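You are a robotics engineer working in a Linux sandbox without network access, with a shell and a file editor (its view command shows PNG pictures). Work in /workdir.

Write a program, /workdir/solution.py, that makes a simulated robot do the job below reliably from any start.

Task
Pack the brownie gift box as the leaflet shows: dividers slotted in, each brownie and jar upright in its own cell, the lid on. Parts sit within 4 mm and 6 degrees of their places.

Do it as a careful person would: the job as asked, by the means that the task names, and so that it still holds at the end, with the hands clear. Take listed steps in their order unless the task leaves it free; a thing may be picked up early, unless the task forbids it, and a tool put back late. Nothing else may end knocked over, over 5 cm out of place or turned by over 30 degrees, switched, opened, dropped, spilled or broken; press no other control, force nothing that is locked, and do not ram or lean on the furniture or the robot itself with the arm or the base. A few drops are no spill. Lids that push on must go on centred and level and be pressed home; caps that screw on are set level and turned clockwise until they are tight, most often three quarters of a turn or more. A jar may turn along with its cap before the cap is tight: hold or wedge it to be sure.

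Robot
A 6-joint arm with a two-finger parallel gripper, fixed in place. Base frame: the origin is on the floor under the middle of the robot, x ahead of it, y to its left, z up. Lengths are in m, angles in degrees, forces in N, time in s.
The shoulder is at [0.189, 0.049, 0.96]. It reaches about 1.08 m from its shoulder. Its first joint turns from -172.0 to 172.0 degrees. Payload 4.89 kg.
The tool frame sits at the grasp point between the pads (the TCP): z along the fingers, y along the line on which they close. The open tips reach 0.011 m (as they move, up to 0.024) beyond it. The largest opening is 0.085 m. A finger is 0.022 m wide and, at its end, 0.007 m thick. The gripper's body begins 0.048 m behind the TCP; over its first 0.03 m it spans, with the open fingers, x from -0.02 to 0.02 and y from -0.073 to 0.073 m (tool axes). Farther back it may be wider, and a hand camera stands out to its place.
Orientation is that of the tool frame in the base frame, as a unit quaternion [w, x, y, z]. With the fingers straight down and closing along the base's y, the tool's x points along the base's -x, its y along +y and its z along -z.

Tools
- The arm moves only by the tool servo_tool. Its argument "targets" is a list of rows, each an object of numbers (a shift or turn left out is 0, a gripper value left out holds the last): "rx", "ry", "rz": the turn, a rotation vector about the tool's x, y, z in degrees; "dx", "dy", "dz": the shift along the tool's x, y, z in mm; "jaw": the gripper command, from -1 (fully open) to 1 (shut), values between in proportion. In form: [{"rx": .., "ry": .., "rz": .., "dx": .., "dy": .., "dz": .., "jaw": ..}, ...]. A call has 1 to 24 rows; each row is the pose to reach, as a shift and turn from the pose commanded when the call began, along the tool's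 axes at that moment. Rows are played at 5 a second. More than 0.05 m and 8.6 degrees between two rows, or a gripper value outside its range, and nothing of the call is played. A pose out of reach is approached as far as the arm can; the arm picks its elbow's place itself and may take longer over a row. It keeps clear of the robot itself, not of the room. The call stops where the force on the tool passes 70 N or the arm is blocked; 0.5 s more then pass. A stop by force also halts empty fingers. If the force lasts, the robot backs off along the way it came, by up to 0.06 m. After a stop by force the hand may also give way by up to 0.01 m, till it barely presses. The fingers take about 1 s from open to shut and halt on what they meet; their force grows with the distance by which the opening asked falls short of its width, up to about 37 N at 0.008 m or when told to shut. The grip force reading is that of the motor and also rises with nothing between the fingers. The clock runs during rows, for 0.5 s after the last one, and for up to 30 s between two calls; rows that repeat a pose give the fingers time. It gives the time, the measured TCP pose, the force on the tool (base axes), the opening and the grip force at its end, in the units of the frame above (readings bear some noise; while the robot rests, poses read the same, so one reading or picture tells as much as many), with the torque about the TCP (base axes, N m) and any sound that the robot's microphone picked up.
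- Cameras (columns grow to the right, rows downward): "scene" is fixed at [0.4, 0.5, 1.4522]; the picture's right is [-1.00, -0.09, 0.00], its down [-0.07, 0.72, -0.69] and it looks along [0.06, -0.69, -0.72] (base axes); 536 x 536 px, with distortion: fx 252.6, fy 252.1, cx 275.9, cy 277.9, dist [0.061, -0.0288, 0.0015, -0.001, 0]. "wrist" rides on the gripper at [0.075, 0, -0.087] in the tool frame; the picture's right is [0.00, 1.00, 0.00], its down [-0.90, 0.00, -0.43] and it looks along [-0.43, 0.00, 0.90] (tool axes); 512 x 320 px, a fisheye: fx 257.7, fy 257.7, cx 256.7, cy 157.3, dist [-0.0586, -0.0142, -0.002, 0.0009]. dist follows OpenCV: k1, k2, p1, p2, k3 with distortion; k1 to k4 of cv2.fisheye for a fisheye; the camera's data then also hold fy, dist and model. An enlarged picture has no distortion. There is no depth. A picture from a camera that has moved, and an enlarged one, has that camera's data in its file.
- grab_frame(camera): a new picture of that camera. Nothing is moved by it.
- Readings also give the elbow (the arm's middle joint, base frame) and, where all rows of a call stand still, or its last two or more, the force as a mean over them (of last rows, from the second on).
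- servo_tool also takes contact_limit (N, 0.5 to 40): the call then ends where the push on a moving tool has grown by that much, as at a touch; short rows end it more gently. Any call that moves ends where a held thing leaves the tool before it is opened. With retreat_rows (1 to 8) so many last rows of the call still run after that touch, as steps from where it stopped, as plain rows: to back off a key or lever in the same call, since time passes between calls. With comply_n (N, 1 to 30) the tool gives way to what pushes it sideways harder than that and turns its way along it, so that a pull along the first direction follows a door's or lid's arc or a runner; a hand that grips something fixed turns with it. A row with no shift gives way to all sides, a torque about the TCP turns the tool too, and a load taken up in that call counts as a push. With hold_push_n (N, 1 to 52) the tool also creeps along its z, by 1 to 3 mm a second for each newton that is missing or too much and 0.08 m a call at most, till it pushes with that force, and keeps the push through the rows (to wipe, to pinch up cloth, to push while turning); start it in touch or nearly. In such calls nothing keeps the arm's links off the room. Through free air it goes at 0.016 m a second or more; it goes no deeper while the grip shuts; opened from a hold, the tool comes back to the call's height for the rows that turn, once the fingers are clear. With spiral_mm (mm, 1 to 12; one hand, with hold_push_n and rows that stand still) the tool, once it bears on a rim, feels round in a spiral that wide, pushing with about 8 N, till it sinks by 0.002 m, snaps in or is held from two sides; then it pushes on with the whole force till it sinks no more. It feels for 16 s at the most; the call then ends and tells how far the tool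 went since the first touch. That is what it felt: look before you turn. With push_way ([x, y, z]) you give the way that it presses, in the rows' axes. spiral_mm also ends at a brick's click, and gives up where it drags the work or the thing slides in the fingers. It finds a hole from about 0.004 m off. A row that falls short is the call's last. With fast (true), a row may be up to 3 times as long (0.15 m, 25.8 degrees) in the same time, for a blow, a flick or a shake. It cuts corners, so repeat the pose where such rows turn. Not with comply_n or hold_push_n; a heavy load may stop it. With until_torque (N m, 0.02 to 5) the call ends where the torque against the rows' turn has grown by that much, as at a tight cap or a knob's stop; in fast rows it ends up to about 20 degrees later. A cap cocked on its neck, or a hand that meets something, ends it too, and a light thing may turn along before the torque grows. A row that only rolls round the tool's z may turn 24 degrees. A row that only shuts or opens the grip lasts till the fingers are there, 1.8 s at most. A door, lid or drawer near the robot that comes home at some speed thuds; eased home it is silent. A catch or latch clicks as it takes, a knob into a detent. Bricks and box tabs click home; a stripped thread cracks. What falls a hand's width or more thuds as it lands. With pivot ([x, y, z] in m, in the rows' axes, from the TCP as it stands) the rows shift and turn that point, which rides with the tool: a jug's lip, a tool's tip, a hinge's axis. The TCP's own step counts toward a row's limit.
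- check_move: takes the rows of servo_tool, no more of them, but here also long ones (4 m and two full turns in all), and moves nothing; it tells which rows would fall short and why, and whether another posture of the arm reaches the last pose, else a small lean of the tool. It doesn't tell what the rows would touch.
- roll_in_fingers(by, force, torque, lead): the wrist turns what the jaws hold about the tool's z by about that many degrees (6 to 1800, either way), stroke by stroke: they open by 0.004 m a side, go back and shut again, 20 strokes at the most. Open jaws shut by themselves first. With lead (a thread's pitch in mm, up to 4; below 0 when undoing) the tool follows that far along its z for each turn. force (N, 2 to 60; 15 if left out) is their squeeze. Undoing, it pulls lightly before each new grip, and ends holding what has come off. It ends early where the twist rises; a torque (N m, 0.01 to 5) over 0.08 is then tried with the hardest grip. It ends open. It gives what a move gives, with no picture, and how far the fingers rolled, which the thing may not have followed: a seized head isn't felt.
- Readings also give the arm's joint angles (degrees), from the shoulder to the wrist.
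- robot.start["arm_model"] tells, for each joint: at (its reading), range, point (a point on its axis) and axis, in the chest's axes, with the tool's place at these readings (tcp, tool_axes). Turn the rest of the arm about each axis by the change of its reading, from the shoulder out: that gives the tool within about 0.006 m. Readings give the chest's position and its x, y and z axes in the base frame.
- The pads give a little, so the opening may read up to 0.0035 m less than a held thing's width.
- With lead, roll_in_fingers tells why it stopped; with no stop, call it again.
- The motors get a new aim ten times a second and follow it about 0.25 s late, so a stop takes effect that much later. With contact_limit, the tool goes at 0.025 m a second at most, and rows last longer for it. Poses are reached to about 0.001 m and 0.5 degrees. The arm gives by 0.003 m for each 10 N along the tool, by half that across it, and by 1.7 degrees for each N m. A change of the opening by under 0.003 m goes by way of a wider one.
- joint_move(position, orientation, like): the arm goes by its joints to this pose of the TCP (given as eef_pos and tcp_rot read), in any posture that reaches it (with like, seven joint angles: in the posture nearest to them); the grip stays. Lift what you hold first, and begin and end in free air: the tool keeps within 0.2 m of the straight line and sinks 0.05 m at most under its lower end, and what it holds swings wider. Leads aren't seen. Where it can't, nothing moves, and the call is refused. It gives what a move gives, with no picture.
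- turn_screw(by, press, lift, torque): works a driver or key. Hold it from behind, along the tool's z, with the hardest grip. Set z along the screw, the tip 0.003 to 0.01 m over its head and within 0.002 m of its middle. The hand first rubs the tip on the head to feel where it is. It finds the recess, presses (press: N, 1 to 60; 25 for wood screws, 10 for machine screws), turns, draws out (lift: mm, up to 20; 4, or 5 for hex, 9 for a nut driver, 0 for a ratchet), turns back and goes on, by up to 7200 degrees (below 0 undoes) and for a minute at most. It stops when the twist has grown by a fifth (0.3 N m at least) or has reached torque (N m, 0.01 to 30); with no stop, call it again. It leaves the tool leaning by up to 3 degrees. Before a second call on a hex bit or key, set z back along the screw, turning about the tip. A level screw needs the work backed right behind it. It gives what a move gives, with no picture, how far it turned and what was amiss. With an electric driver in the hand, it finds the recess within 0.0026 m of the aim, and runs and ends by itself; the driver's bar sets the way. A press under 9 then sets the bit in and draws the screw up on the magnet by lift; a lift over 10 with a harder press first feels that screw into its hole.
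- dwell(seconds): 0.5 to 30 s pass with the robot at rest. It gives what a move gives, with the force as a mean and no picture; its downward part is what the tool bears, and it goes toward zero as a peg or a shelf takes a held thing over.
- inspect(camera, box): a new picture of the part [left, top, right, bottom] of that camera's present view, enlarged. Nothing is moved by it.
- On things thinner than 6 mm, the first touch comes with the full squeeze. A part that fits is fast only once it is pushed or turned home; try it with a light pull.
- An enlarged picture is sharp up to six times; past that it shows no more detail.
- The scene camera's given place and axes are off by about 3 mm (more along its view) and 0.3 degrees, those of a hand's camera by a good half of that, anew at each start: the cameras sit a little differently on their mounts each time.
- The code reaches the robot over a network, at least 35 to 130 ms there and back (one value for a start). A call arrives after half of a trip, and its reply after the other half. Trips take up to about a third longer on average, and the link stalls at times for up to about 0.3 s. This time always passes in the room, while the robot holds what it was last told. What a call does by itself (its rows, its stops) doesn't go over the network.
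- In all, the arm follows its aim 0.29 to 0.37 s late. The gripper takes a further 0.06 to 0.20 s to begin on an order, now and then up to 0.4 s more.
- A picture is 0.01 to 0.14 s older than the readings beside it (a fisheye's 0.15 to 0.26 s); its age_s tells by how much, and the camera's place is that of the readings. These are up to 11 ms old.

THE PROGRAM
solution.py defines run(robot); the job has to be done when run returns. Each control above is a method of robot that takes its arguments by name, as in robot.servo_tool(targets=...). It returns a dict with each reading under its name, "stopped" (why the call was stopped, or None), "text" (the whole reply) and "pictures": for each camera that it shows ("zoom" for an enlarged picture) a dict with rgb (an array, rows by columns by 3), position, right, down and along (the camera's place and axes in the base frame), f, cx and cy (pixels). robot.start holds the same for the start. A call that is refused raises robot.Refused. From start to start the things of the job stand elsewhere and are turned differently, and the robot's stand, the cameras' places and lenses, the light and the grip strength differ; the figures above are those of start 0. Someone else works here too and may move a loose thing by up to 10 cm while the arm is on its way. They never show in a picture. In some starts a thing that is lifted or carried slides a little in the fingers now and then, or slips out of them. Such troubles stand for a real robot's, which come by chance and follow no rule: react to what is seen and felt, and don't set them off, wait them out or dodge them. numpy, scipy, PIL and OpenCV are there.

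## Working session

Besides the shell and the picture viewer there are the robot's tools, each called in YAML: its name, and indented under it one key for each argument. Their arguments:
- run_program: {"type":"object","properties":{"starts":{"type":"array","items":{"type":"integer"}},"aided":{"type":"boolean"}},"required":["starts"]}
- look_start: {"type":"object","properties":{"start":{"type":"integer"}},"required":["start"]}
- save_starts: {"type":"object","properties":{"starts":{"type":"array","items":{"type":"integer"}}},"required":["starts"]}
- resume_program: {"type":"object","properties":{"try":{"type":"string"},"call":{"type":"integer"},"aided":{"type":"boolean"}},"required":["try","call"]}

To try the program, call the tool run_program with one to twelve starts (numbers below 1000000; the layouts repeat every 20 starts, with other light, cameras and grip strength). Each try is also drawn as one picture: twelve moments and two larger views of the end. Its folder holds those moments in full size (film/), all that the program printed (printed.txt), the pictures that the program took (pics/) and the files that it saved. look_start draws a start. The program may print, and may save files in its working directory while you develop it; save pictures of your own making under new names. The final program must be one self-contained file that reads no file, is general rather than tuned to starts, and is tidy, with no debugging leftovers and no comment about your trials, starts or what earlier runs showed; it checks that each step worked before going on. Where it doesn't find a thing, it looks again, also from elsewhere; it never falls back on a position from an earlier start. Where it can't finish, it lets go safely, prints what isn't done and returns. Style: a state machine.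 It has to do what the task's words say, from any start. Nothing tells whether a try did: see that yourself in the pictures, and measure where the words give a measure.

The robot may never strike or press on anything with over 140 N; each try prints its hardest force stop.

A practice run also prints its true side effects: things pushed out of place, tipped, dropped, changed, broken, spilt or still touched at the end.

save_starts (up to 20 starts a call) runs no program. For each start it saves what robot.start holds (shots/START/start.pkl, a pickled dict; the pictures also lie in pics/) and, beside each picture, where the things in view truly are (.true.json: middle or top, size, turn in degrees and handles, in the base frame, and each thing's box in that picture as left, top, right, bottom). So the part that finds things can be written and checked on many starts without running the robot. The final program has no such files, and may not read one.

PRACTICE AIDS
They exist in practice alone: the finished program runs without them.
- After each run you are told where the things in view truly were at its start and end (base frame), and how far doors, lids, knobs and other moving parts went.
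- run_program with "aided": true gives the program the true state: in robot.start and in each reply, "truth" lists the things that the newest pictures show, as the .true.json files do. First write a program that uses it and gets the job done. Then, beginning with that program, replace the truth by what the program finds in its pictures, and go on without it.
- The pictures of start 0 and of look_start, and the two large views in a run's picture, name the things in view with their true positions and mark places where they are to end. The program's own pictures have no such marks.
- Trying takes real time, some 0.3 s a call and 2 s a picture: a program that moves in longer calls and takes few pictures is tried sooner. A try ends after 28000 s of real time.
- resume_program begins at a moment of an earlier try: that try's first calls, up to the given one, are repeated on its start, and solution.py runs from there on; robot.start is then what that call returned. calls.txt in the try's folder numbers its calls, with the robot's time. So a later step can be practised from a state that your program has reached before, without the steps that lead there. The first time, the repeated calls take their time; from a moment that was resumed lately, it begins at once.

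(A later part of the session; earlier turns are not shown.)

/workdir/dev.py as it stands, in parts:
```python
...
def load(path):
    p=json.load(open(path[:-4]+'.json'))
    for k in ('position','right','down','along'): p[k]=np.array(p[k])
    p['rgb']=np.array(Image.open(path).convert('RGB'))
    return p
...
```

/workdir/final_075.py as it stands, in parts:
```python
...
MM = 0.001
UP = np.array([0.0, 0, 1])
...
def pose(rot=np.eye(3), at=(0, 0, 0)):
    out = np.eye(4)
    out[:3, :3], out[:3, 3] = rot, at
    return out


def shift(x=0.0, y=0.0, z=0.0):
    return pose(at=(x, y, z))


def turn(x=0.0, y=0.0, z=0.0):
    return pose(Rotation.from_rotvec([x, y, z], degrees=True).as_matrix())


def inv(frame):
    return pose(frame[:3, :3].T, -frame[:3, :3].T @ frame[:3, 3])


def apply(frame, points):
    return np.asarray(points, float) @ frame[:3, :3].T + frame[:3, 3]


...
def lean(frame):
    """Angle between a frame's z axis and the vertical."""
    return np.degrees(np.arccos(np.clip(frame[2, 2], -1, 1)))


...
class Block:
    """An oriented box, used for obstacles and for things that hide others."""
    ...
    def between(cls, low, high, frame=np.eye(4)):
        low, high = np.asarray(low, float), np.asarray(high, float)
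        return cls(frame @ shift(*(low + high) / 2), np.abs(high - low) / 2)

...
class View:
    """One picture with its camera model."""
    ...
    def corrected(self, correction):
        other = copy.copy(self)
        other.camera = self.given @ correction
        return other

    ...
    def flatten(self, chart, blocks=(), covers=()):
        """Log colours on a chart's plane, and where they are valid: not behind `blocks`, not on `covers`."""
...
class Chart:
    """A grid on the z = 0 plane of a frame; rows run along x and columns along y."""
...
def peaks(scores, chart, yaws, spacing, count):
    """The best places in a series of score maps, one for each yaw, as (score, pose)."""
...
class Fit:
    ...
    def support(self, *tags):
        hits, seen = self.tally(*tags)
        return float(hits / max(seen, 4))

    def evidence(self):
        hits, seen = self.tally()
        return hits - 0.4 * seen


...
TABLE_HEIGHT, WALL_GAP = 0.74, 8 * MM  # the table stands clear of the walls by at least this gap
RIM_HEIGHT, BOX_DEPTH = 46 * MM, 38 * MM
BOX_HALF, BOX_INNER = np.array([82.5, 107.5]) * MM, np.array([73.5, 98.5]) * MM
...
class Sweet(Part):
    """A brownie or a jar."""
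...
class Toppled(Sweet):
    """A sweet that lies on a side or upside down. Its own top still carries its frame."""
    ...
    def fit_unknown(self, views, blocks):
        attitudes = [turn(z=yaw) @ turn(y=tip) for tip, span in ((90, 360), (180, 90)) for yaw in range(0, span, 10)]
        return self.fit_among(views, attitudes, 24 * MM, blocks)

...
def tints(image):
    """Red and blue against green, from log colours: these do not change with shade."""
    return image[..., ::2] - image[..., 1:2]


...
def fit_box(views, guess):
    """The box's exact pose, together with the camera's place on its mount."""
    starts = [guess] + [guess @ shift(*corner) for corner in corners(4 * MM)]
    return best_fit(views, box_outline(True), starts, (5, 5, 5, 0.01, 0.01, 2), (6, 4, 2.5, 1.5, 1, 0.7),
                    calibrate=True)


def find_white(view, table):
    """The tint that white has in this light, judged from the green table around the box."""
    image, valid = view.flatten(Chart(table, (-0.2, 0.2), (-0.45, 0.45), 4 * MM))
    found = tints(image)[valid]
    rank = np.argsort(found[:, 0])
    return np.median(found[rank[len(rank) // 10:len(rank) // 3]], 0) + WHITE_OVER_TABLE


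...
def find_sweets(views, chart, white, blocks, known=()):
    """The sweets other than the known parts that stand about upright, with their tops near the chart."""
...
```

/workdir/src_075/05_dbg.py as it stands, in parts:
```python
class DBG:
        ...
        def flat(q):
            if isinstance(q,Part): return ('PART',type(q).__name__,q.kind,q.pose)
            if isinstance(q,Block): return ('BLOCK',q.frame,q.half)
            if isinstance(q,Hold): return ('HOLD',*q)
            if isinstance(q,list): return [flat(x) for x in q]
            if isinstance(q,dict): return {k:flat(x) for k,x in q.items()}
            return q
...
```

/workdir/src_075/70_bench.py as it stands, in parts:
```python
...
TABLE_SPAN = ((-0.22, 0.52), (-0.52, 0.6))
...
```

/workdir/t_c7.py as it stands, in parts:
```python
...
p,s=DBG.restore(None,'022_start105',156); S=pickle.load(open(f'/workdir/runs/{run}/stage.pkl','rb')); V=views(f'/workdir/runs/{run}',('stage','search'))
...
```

View /workdir/v/s183d.png

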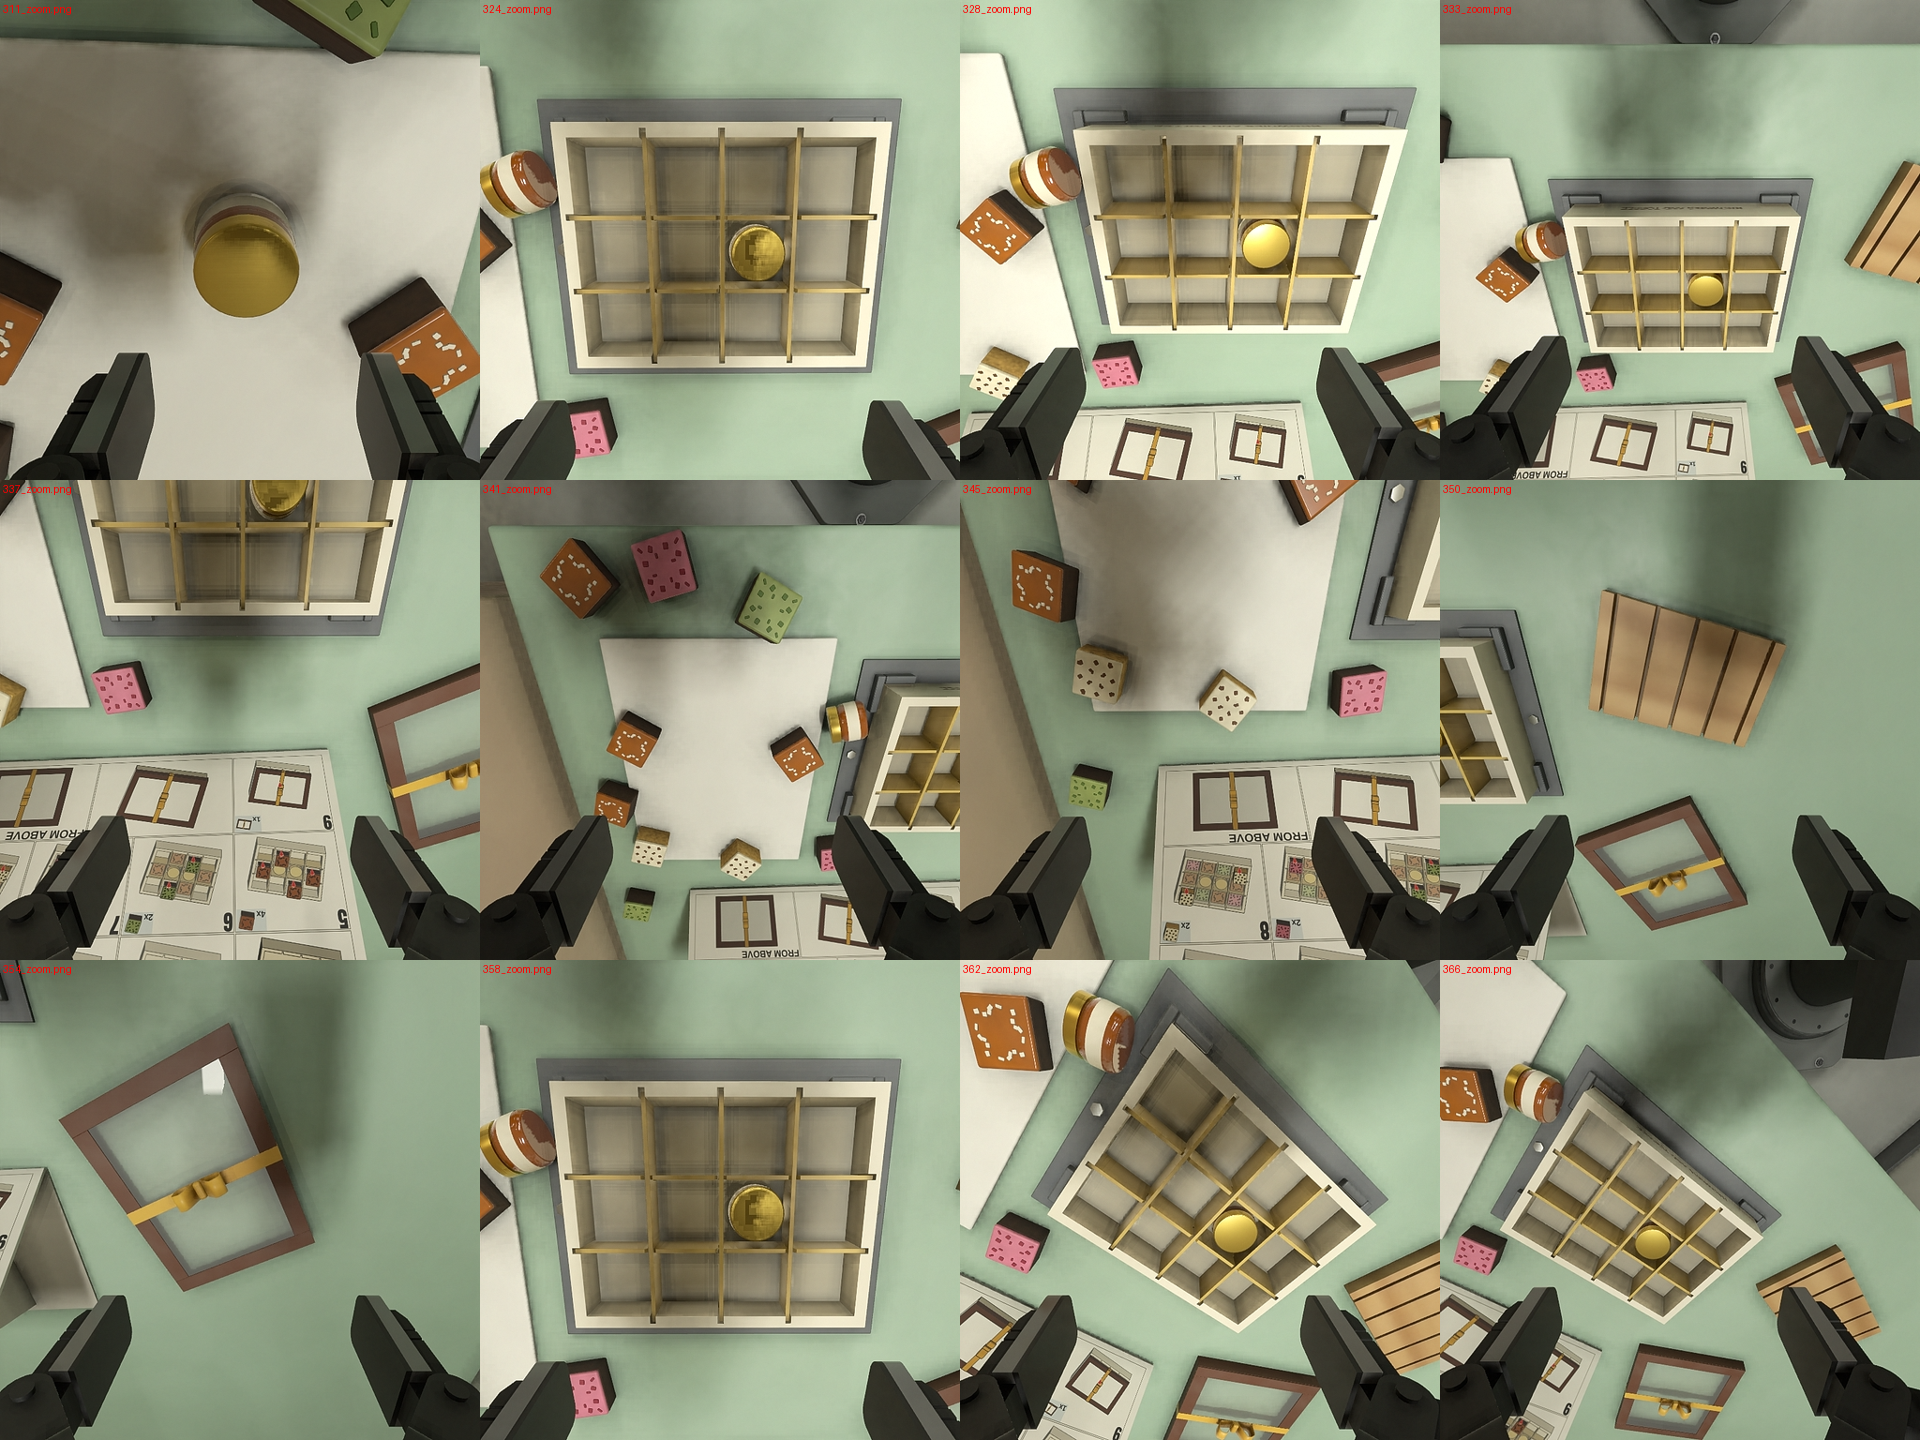

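```bash
cd /workdir && sed -n 40,65p src/70_bench.py; cat > t_jar.py <<'E'
import glob, json
from final_075 import *
from dev import load
run='runs/075_start183/pics/'
V=lambda n,op=.085:View(load(f'{run}{n}_zoom.png'),opening=op)
box=shift(.2987,-.4245,TABLE_HEIGHT+RIM_HEIGHT)@turn(z=-45)
f=fit_box([V(n) for n in (324,328,362,366)],box); box=f.pose; table=box@shift(z=-RIM_HEIGHT); print(f.support())
white=find_white(View(load(sorted(glob.glob(run+'*_wrist.png'))[1]),opening=.085),table)
T=[('toffee',.022,-.661,.761,13),('toffee',.059,-.749,.759,26),('toffee',-.096,-.575,.755,-96),('toffee',.159,-.551,.761,82),('pistachio',.029,-.481,.758,108),('pistachio',.201,-.896,.755,-152),('raspberry',-.052,-.519,.755,149),('raspberry',.321,-.613,.755,144),('blondie',.236,-.709,.761,-80)]
parts=[Sweet(k,shift(x,y,z+.015)@turn(z=a)) for k,x,y,z,a in T]
jig=[Block.between((*-BOX_HALF - m, 0), (*BOX_HALF + m, h), table) for m,h in ((10*MM,16*MM),(22*MM,5*MM))]
bx=[Block.between((*-BOX_HALF, -RIM_HEIGHT), (*BOX_HALF, 0), box)]
pb=[b for p in parts for b in p.blocks]
ns=sorted(int(f.split('/')[-1].split('_')[0]) for f in glob.glob(run+'*_zoom.png')); ns=[n for n in ns if n>=324]
print(ns[:40])
def scores(views,blocks,z):
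    chart=Chart(table@shift(z=z),*TABLE_SPAN,3*MM); warm=count=0
    blocks=[Block(b.frame,b.half+4*MM) for b in blocks]
    for v in views:
        im,valid=v.flatten(chart,blocks); warm=warm+valid*((tints(im)-white)@(1,-1)>.25); count=count+valid
    share=cv2.blur(warm/np.maximum(count,1),(10,10))
    return [(round(s,2),np.round(p[:2,3],3).tolist()) for s,p in peaks(share[None],chart,[0],.06,12) if np.linalg.norm(p[:2,3]-(.164,-.491))<.07]
for grp in ([328,333,337,341,345,350,354],[362,366,371,375,379,383,387]):
    vs=[V(n).corrected(f.correction) for n in grp]
    print(grp,'as is',scores(vs,jig+bx+pb,0),'no jig',scores(vs,bx+pb,0),'z20',scores(vs,jig+bx+pb,.02))
vs=[V(n).corrected(f.correction) for n in (341,362)]
for k in ('jar','brownie'):
    fit=Toppled(k,shift(.16,-.49,TABLE_HEIGHT)).fit_unknown(vs,bx+pb); print(k,round(fit.evidence()),round(fit.support(),2),np.round(apply(fit.pose,-.017*UP),3),lean(fit.pose))
E
time timeout 100 python3 t_jar.py
```

```text
            raise NoWay("there is no clear way to move")
        self.move(*route, step=45 * MM if gap > 12 * MM else 20 * MM, opening=opening)

    def look_at(self, points, distance, yaws=(), slants=(20, 30, 40, 50)):
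        """A picture of these points, taken along one of the given headings if there is room."""
        target = points.mean(0)
        outward = np.degrees(np.arctan2(*(target - self.arm.kinematics.foot)[1::-1]))
        yaws = [*yaws, outward, outward + 30, outward - 30]
        tools = [sighting(target, distance, yaw, slant, 14) for slant in slants for yaw in yaws]
        self.go(self.room.roomiest(tools, self.skin(FULL_OPENING)), FULL_OPENING)
        return self.arm.look(points)

    def glance(self, spot, radius, distance, yaw):
        """A picture of this part of the table, in a list; none if the hand cannot get there."""
        points = apply(self.table, corners([radius, radius, 0]) + (*spot, 0))
        try:
            return [self.look_at(points, distance, [heading(self.table) + yaw])]
        except NoWay:
            return []

    def rim_corners(self, margin):
        return apply(self.box, corners([*BOX_HALF + margin, 0]))

    def chart(self, height, step):
        return Chart(self.table @ shift(z=height), *TABLE_SPAN, step)

0.9881525454313859
[324, 328, 333, 337, 341, 345, 350, 354, 358, 362, 366, 371, 375, 379, 383, 387, 392, 396, 400, 404, 408, 413, 417, 421, 425, 429, 433, 438, 442, 446, 450, 454, 458, 463, 467, 471, 475, 479, 483, 487]
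[328, 333, 337, 341, 345, 350, 354] as is [] no jig [] z20 []
[362, 366, 371, 375, 379, 383, 387] as is [] no jig [] z20 []
jar 49 0.7 [ 0.163 -0.492  0.761] 97.92989576596307
brownie 13 0.51 [ 0.164 -0.492  0.765] 93.31261358470294
real	0m10.475s
user	0m10.336s
sys	0m0.200s
```

```bash
cd /workdir && grep -n "^def peaks" -A14 src/*.py | cut -d- -f3-; python3 - <<'E'
s=open('t_jar.py').read()
s=s.replace("    return [(round(s,2)","    near=np.linalg.norm(chart.points[...,:2]-(.164,-.491),axis=-1); i=np.argmax(share*(near<.04)); return round(float(share.flat[i]),2),np.round(chart.points.reshape(-1,3)[i][:2],3).tolist(),round(float(np.mean(count[near<.02])),1)\n    return [(round(s,2)")
s=s[:s.index("vs=[V(n).corrected(f.correction) for n in (341,362)]")]
s+="""
for n in (328,333,341,362,366):
    vs=[V(n).corrected(f.correction)]; print(n,scores(vs,jig+bx+pb,0),scores(vs,jig+bx+pb,.02))
"""
exec(s)
E
```

```text
src/30_view.py:154:def peaks(scores, chart, yaws, spacing, count):
    """The best places in a series of score maps, one for each yaw, as (score, pose)."""
    best, best_yaw, found = np.full(chart.points.shape[:2], -9.0), 0, []
    for yaw, score in zip(yaws, scores):
        best, best_yaw = np.maximum(score, best), np.where(score > best, yaw, best_yaw)
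    for _ in range(count):
        row, column = np.unravel_index(best.argmax(), best.shape)
        found.append((float(best[row, column]), chart.place(row, column, best_yaw[row, column])))
        cv2.circle(best, (int(column), int(row)), int(spacing / chart.step), -9.0, -1)
    return found
0.9881525454313859
[324, 328, 333, 337, 341, 345, 350, 354, 358, 362, 366, 371, 375, 379, 383, 387, 392, 396, 400, 404, 408, 413, 417, 421, 425, 429, 433, 438, 442, 446, 450, 454, 458, 463, 467, 471, 475, 479, 483, 487]
[328, 333, 337, 341, 345, 350, 354] as is (0.69, [0.165, -0.501], 2.0) no jig (0.8, [0.169, -0.497], 2.6) z20 (0.73, [0.167, -0.486], 3.0)
[362, 366, 371, 375, 379, 383, 387] as is (0.63, [0.163, -0.499], 2.2) no jig (0.74, [0.171, -0.491], 3.1) z20 (0.7, [0.163, -0.499], 3.0)
328 (0.63, [0.156, -0.497], 0.6) (0.81, [0.167, -0.486], 1.0)
333 (0.67, [0.163, -0.503], 0.6) (0.72, [0.167, -0.491], 1.0)
341 (0.64, [0.165, -0.501], 0.7) (0.66, [0.163, -0.499], 1.0)
362 (0.6, [0.159, -0.508], 0.7) (0.61, [0.163, -0.495], 1.0)
366 (0.63, [0.163, -0.508], 0.7) (0.68, [0.169, -0.484], 1.0)
```

```bash
cd /workdir && cat > t_jar2.py <<'E'
import glob, types, pickle
from final_075 import *
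from dev import load
run='runs/075_start183/pics/'
V=lambda n,op=.085:View(load(f'{run}{n}_zoom.png'),opening=op)
src=open('t_jar.py').read(); exec(src[src.index('box=shift'):src.index('ns=sorted')])
for n in (328,333,341):
    v=V(n).corrected(f.correction)
    found=find_sweets([v],Chart(table@shift(z=.034),*TABLE_SPAN,1.5*MM),white,bx,parts)
    print(n,[(p.kind,np.round(p.pose[:3,3],3).tolist()) for p in found])
vs=[V(n).corrected(f.correction) for n in (328,333,337,341,345,350,354)]
chart=Chart(table,*TABLE_SPAN,3*MM); warm=count=0
blocks=[Block(b.frame,b.half+4*MM) for b in jig+bx+pb]
for v in vs:
    im,valid=v.flatten(chart,blocks); warm=warm+valid*((tints(im)-white)@(1,-1)>.25); count=count+valid
share=cv2.blur(warm/np.maximum(count,1),(10,10))
print(TABLE_SPAN,[(round(s,2),np.round((inv(table)@p)[:2,3],2).tolist()) for s,p in peaks(share[None],chart,[0],.06,24)])
print('jar in table frame',np.round(apply(inv(table),(.164,-.491,.76)),3))
E
timeout 100 python3 t_jar2.py; grep -n "def map_fixtures" -A26 src/70_bench.py | cut -d- -f2-; grep -n "def blocks" -A8 src/55_room.py
```

```text
0.9881525454313859
328 [('blondie', [0.165, -0.509, 0.774]), ('toffee', [0.232, -0.674, 0.777])]
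333 [('toffee', [0.161, -0.516, 0.772])]
341 [('blondie', [0.152, -0.498, 0.775]), ('blondie', [0.132, -0.776, 0.777])]
((-0.22, 0.52), (-0.52, 0.6)) [(1.0, [-0.1, 0.23]), (1.0, [-0.09, -0.49]), (1.0, [-0.08, 0.29]), (1.0, [-0.06, 0.35]), (1.0, [-0.04, -0.52]), (1.0, [-0.04, 0.21]), (1.0, [-0.02, 0.27]), (1.0, [-0.0, 0.33]), (1.0, [0.01, -0.49]), (1.0, [0.07, -0.52]), (1.0, [0.11, -0.48]), (1.0, [0.17, -0.5]), (1.0, [0.23, -0.48]), (1.0, [0.28, -0.52]), (0.98, [0.34, -0.52]), (0.96, [0.13, -0.36]), (0.89, [0.13, 0.28]), (0.86, [0.22, 0.33]), (0.84, [0.19, 0.15]), (0.83, [0.16, 0.21]), (0.83, [0.37, 0.23]), (0.79, [0.28, 0.19]), (0.79, [0.31, 0.37]), (0.71, [0.26, 0.27])]
jar in table frame [-0.048 -0.141  0.021]
99:    def map_fixtures(self, views, doubt):
        """Enters the walls and the leaflet, whose ends may be out by `doubt`."""
        self.room.fixtures["walls"] = find_side_walls(views, self.table, self.white)
        leaflet = find_leaflet(views, self.table, self.white)
        if leaflet is None:
            raise Setback("the leaflet is not in view")
        half = LEAFLET_WIDTH / 2 + doubt
        self.room.fixtures["leaflet"] = [
            Block.between((0, -half, 0), (0.01, half, LEAFLET_HEIGHT), leaflet @ turn(y=LEAFLET_LEAN)),
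            Block.between((0.06, -half, 0), (0.15, half, 0.09), leaflet)]

    def map_rack(self, views):
        """Enters the rack and the dividers that have not been taken from it."""
        if not self.racked:
            return
        chart, yaws, doubt = self.chart(RACK_TOP, 2 * MM), np.arange(-180, 180, 2.0), 0
        if self.rack is not None:
            chart, yaws = Chart(self.rack, (-0.26, 0.26), (-0.26, 0.26), 2 * MM), np.arange(-30, 31, 2.0)
            doubt = np.interp(np.linalg.norm(chart.local, axis=-1), (0.005, 0.02, 0.11, 0.12), (0, 0.2, 0.2, 2))
        others = [block for part in self.room.parts + self.packed() if not self.slots_of(part) for block in part.blocks]
        rack = find_rack(views, chart, yaws, self.white, self.room.fixtures["box"], others, self.racked, doubt)
        if rack is not None:
            self.room.parts = [part for part in self.room.parts if not self.slots_of(part)]
            self.room.parts += [Divider(kind, rack @ shift(y=y)) for kind, y in self.racked]
            self.rack, self.room.fixtures["rack"] = rack, [
                Block.between((*-RACK_HALF, -RACK_TOP), (*RACK_HALF, RACK_HEIGHT - RACK_TOP), rack)]

23:    def blocks(self, skip=()):
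24-        things = [*self.fixtures.items(), *((part, part.blocks) for part in self.parts)]
25-        return [block for thing, own in things if thing not in skip for block in own]
26-
27-    def gaps(self, tool, skin, blocks, slack):
28-        """The gap to each block at this pose, up to AMPLE; -1 if a joint has less than `slack` left."""
29-        solved = self.arm.kinematics.solve(tool)
30-        if solved is None or self.arm.kinematics.slack(solved[0]) < slack:
31-            return np.full(len(blocks) + 1, -1.0)
```

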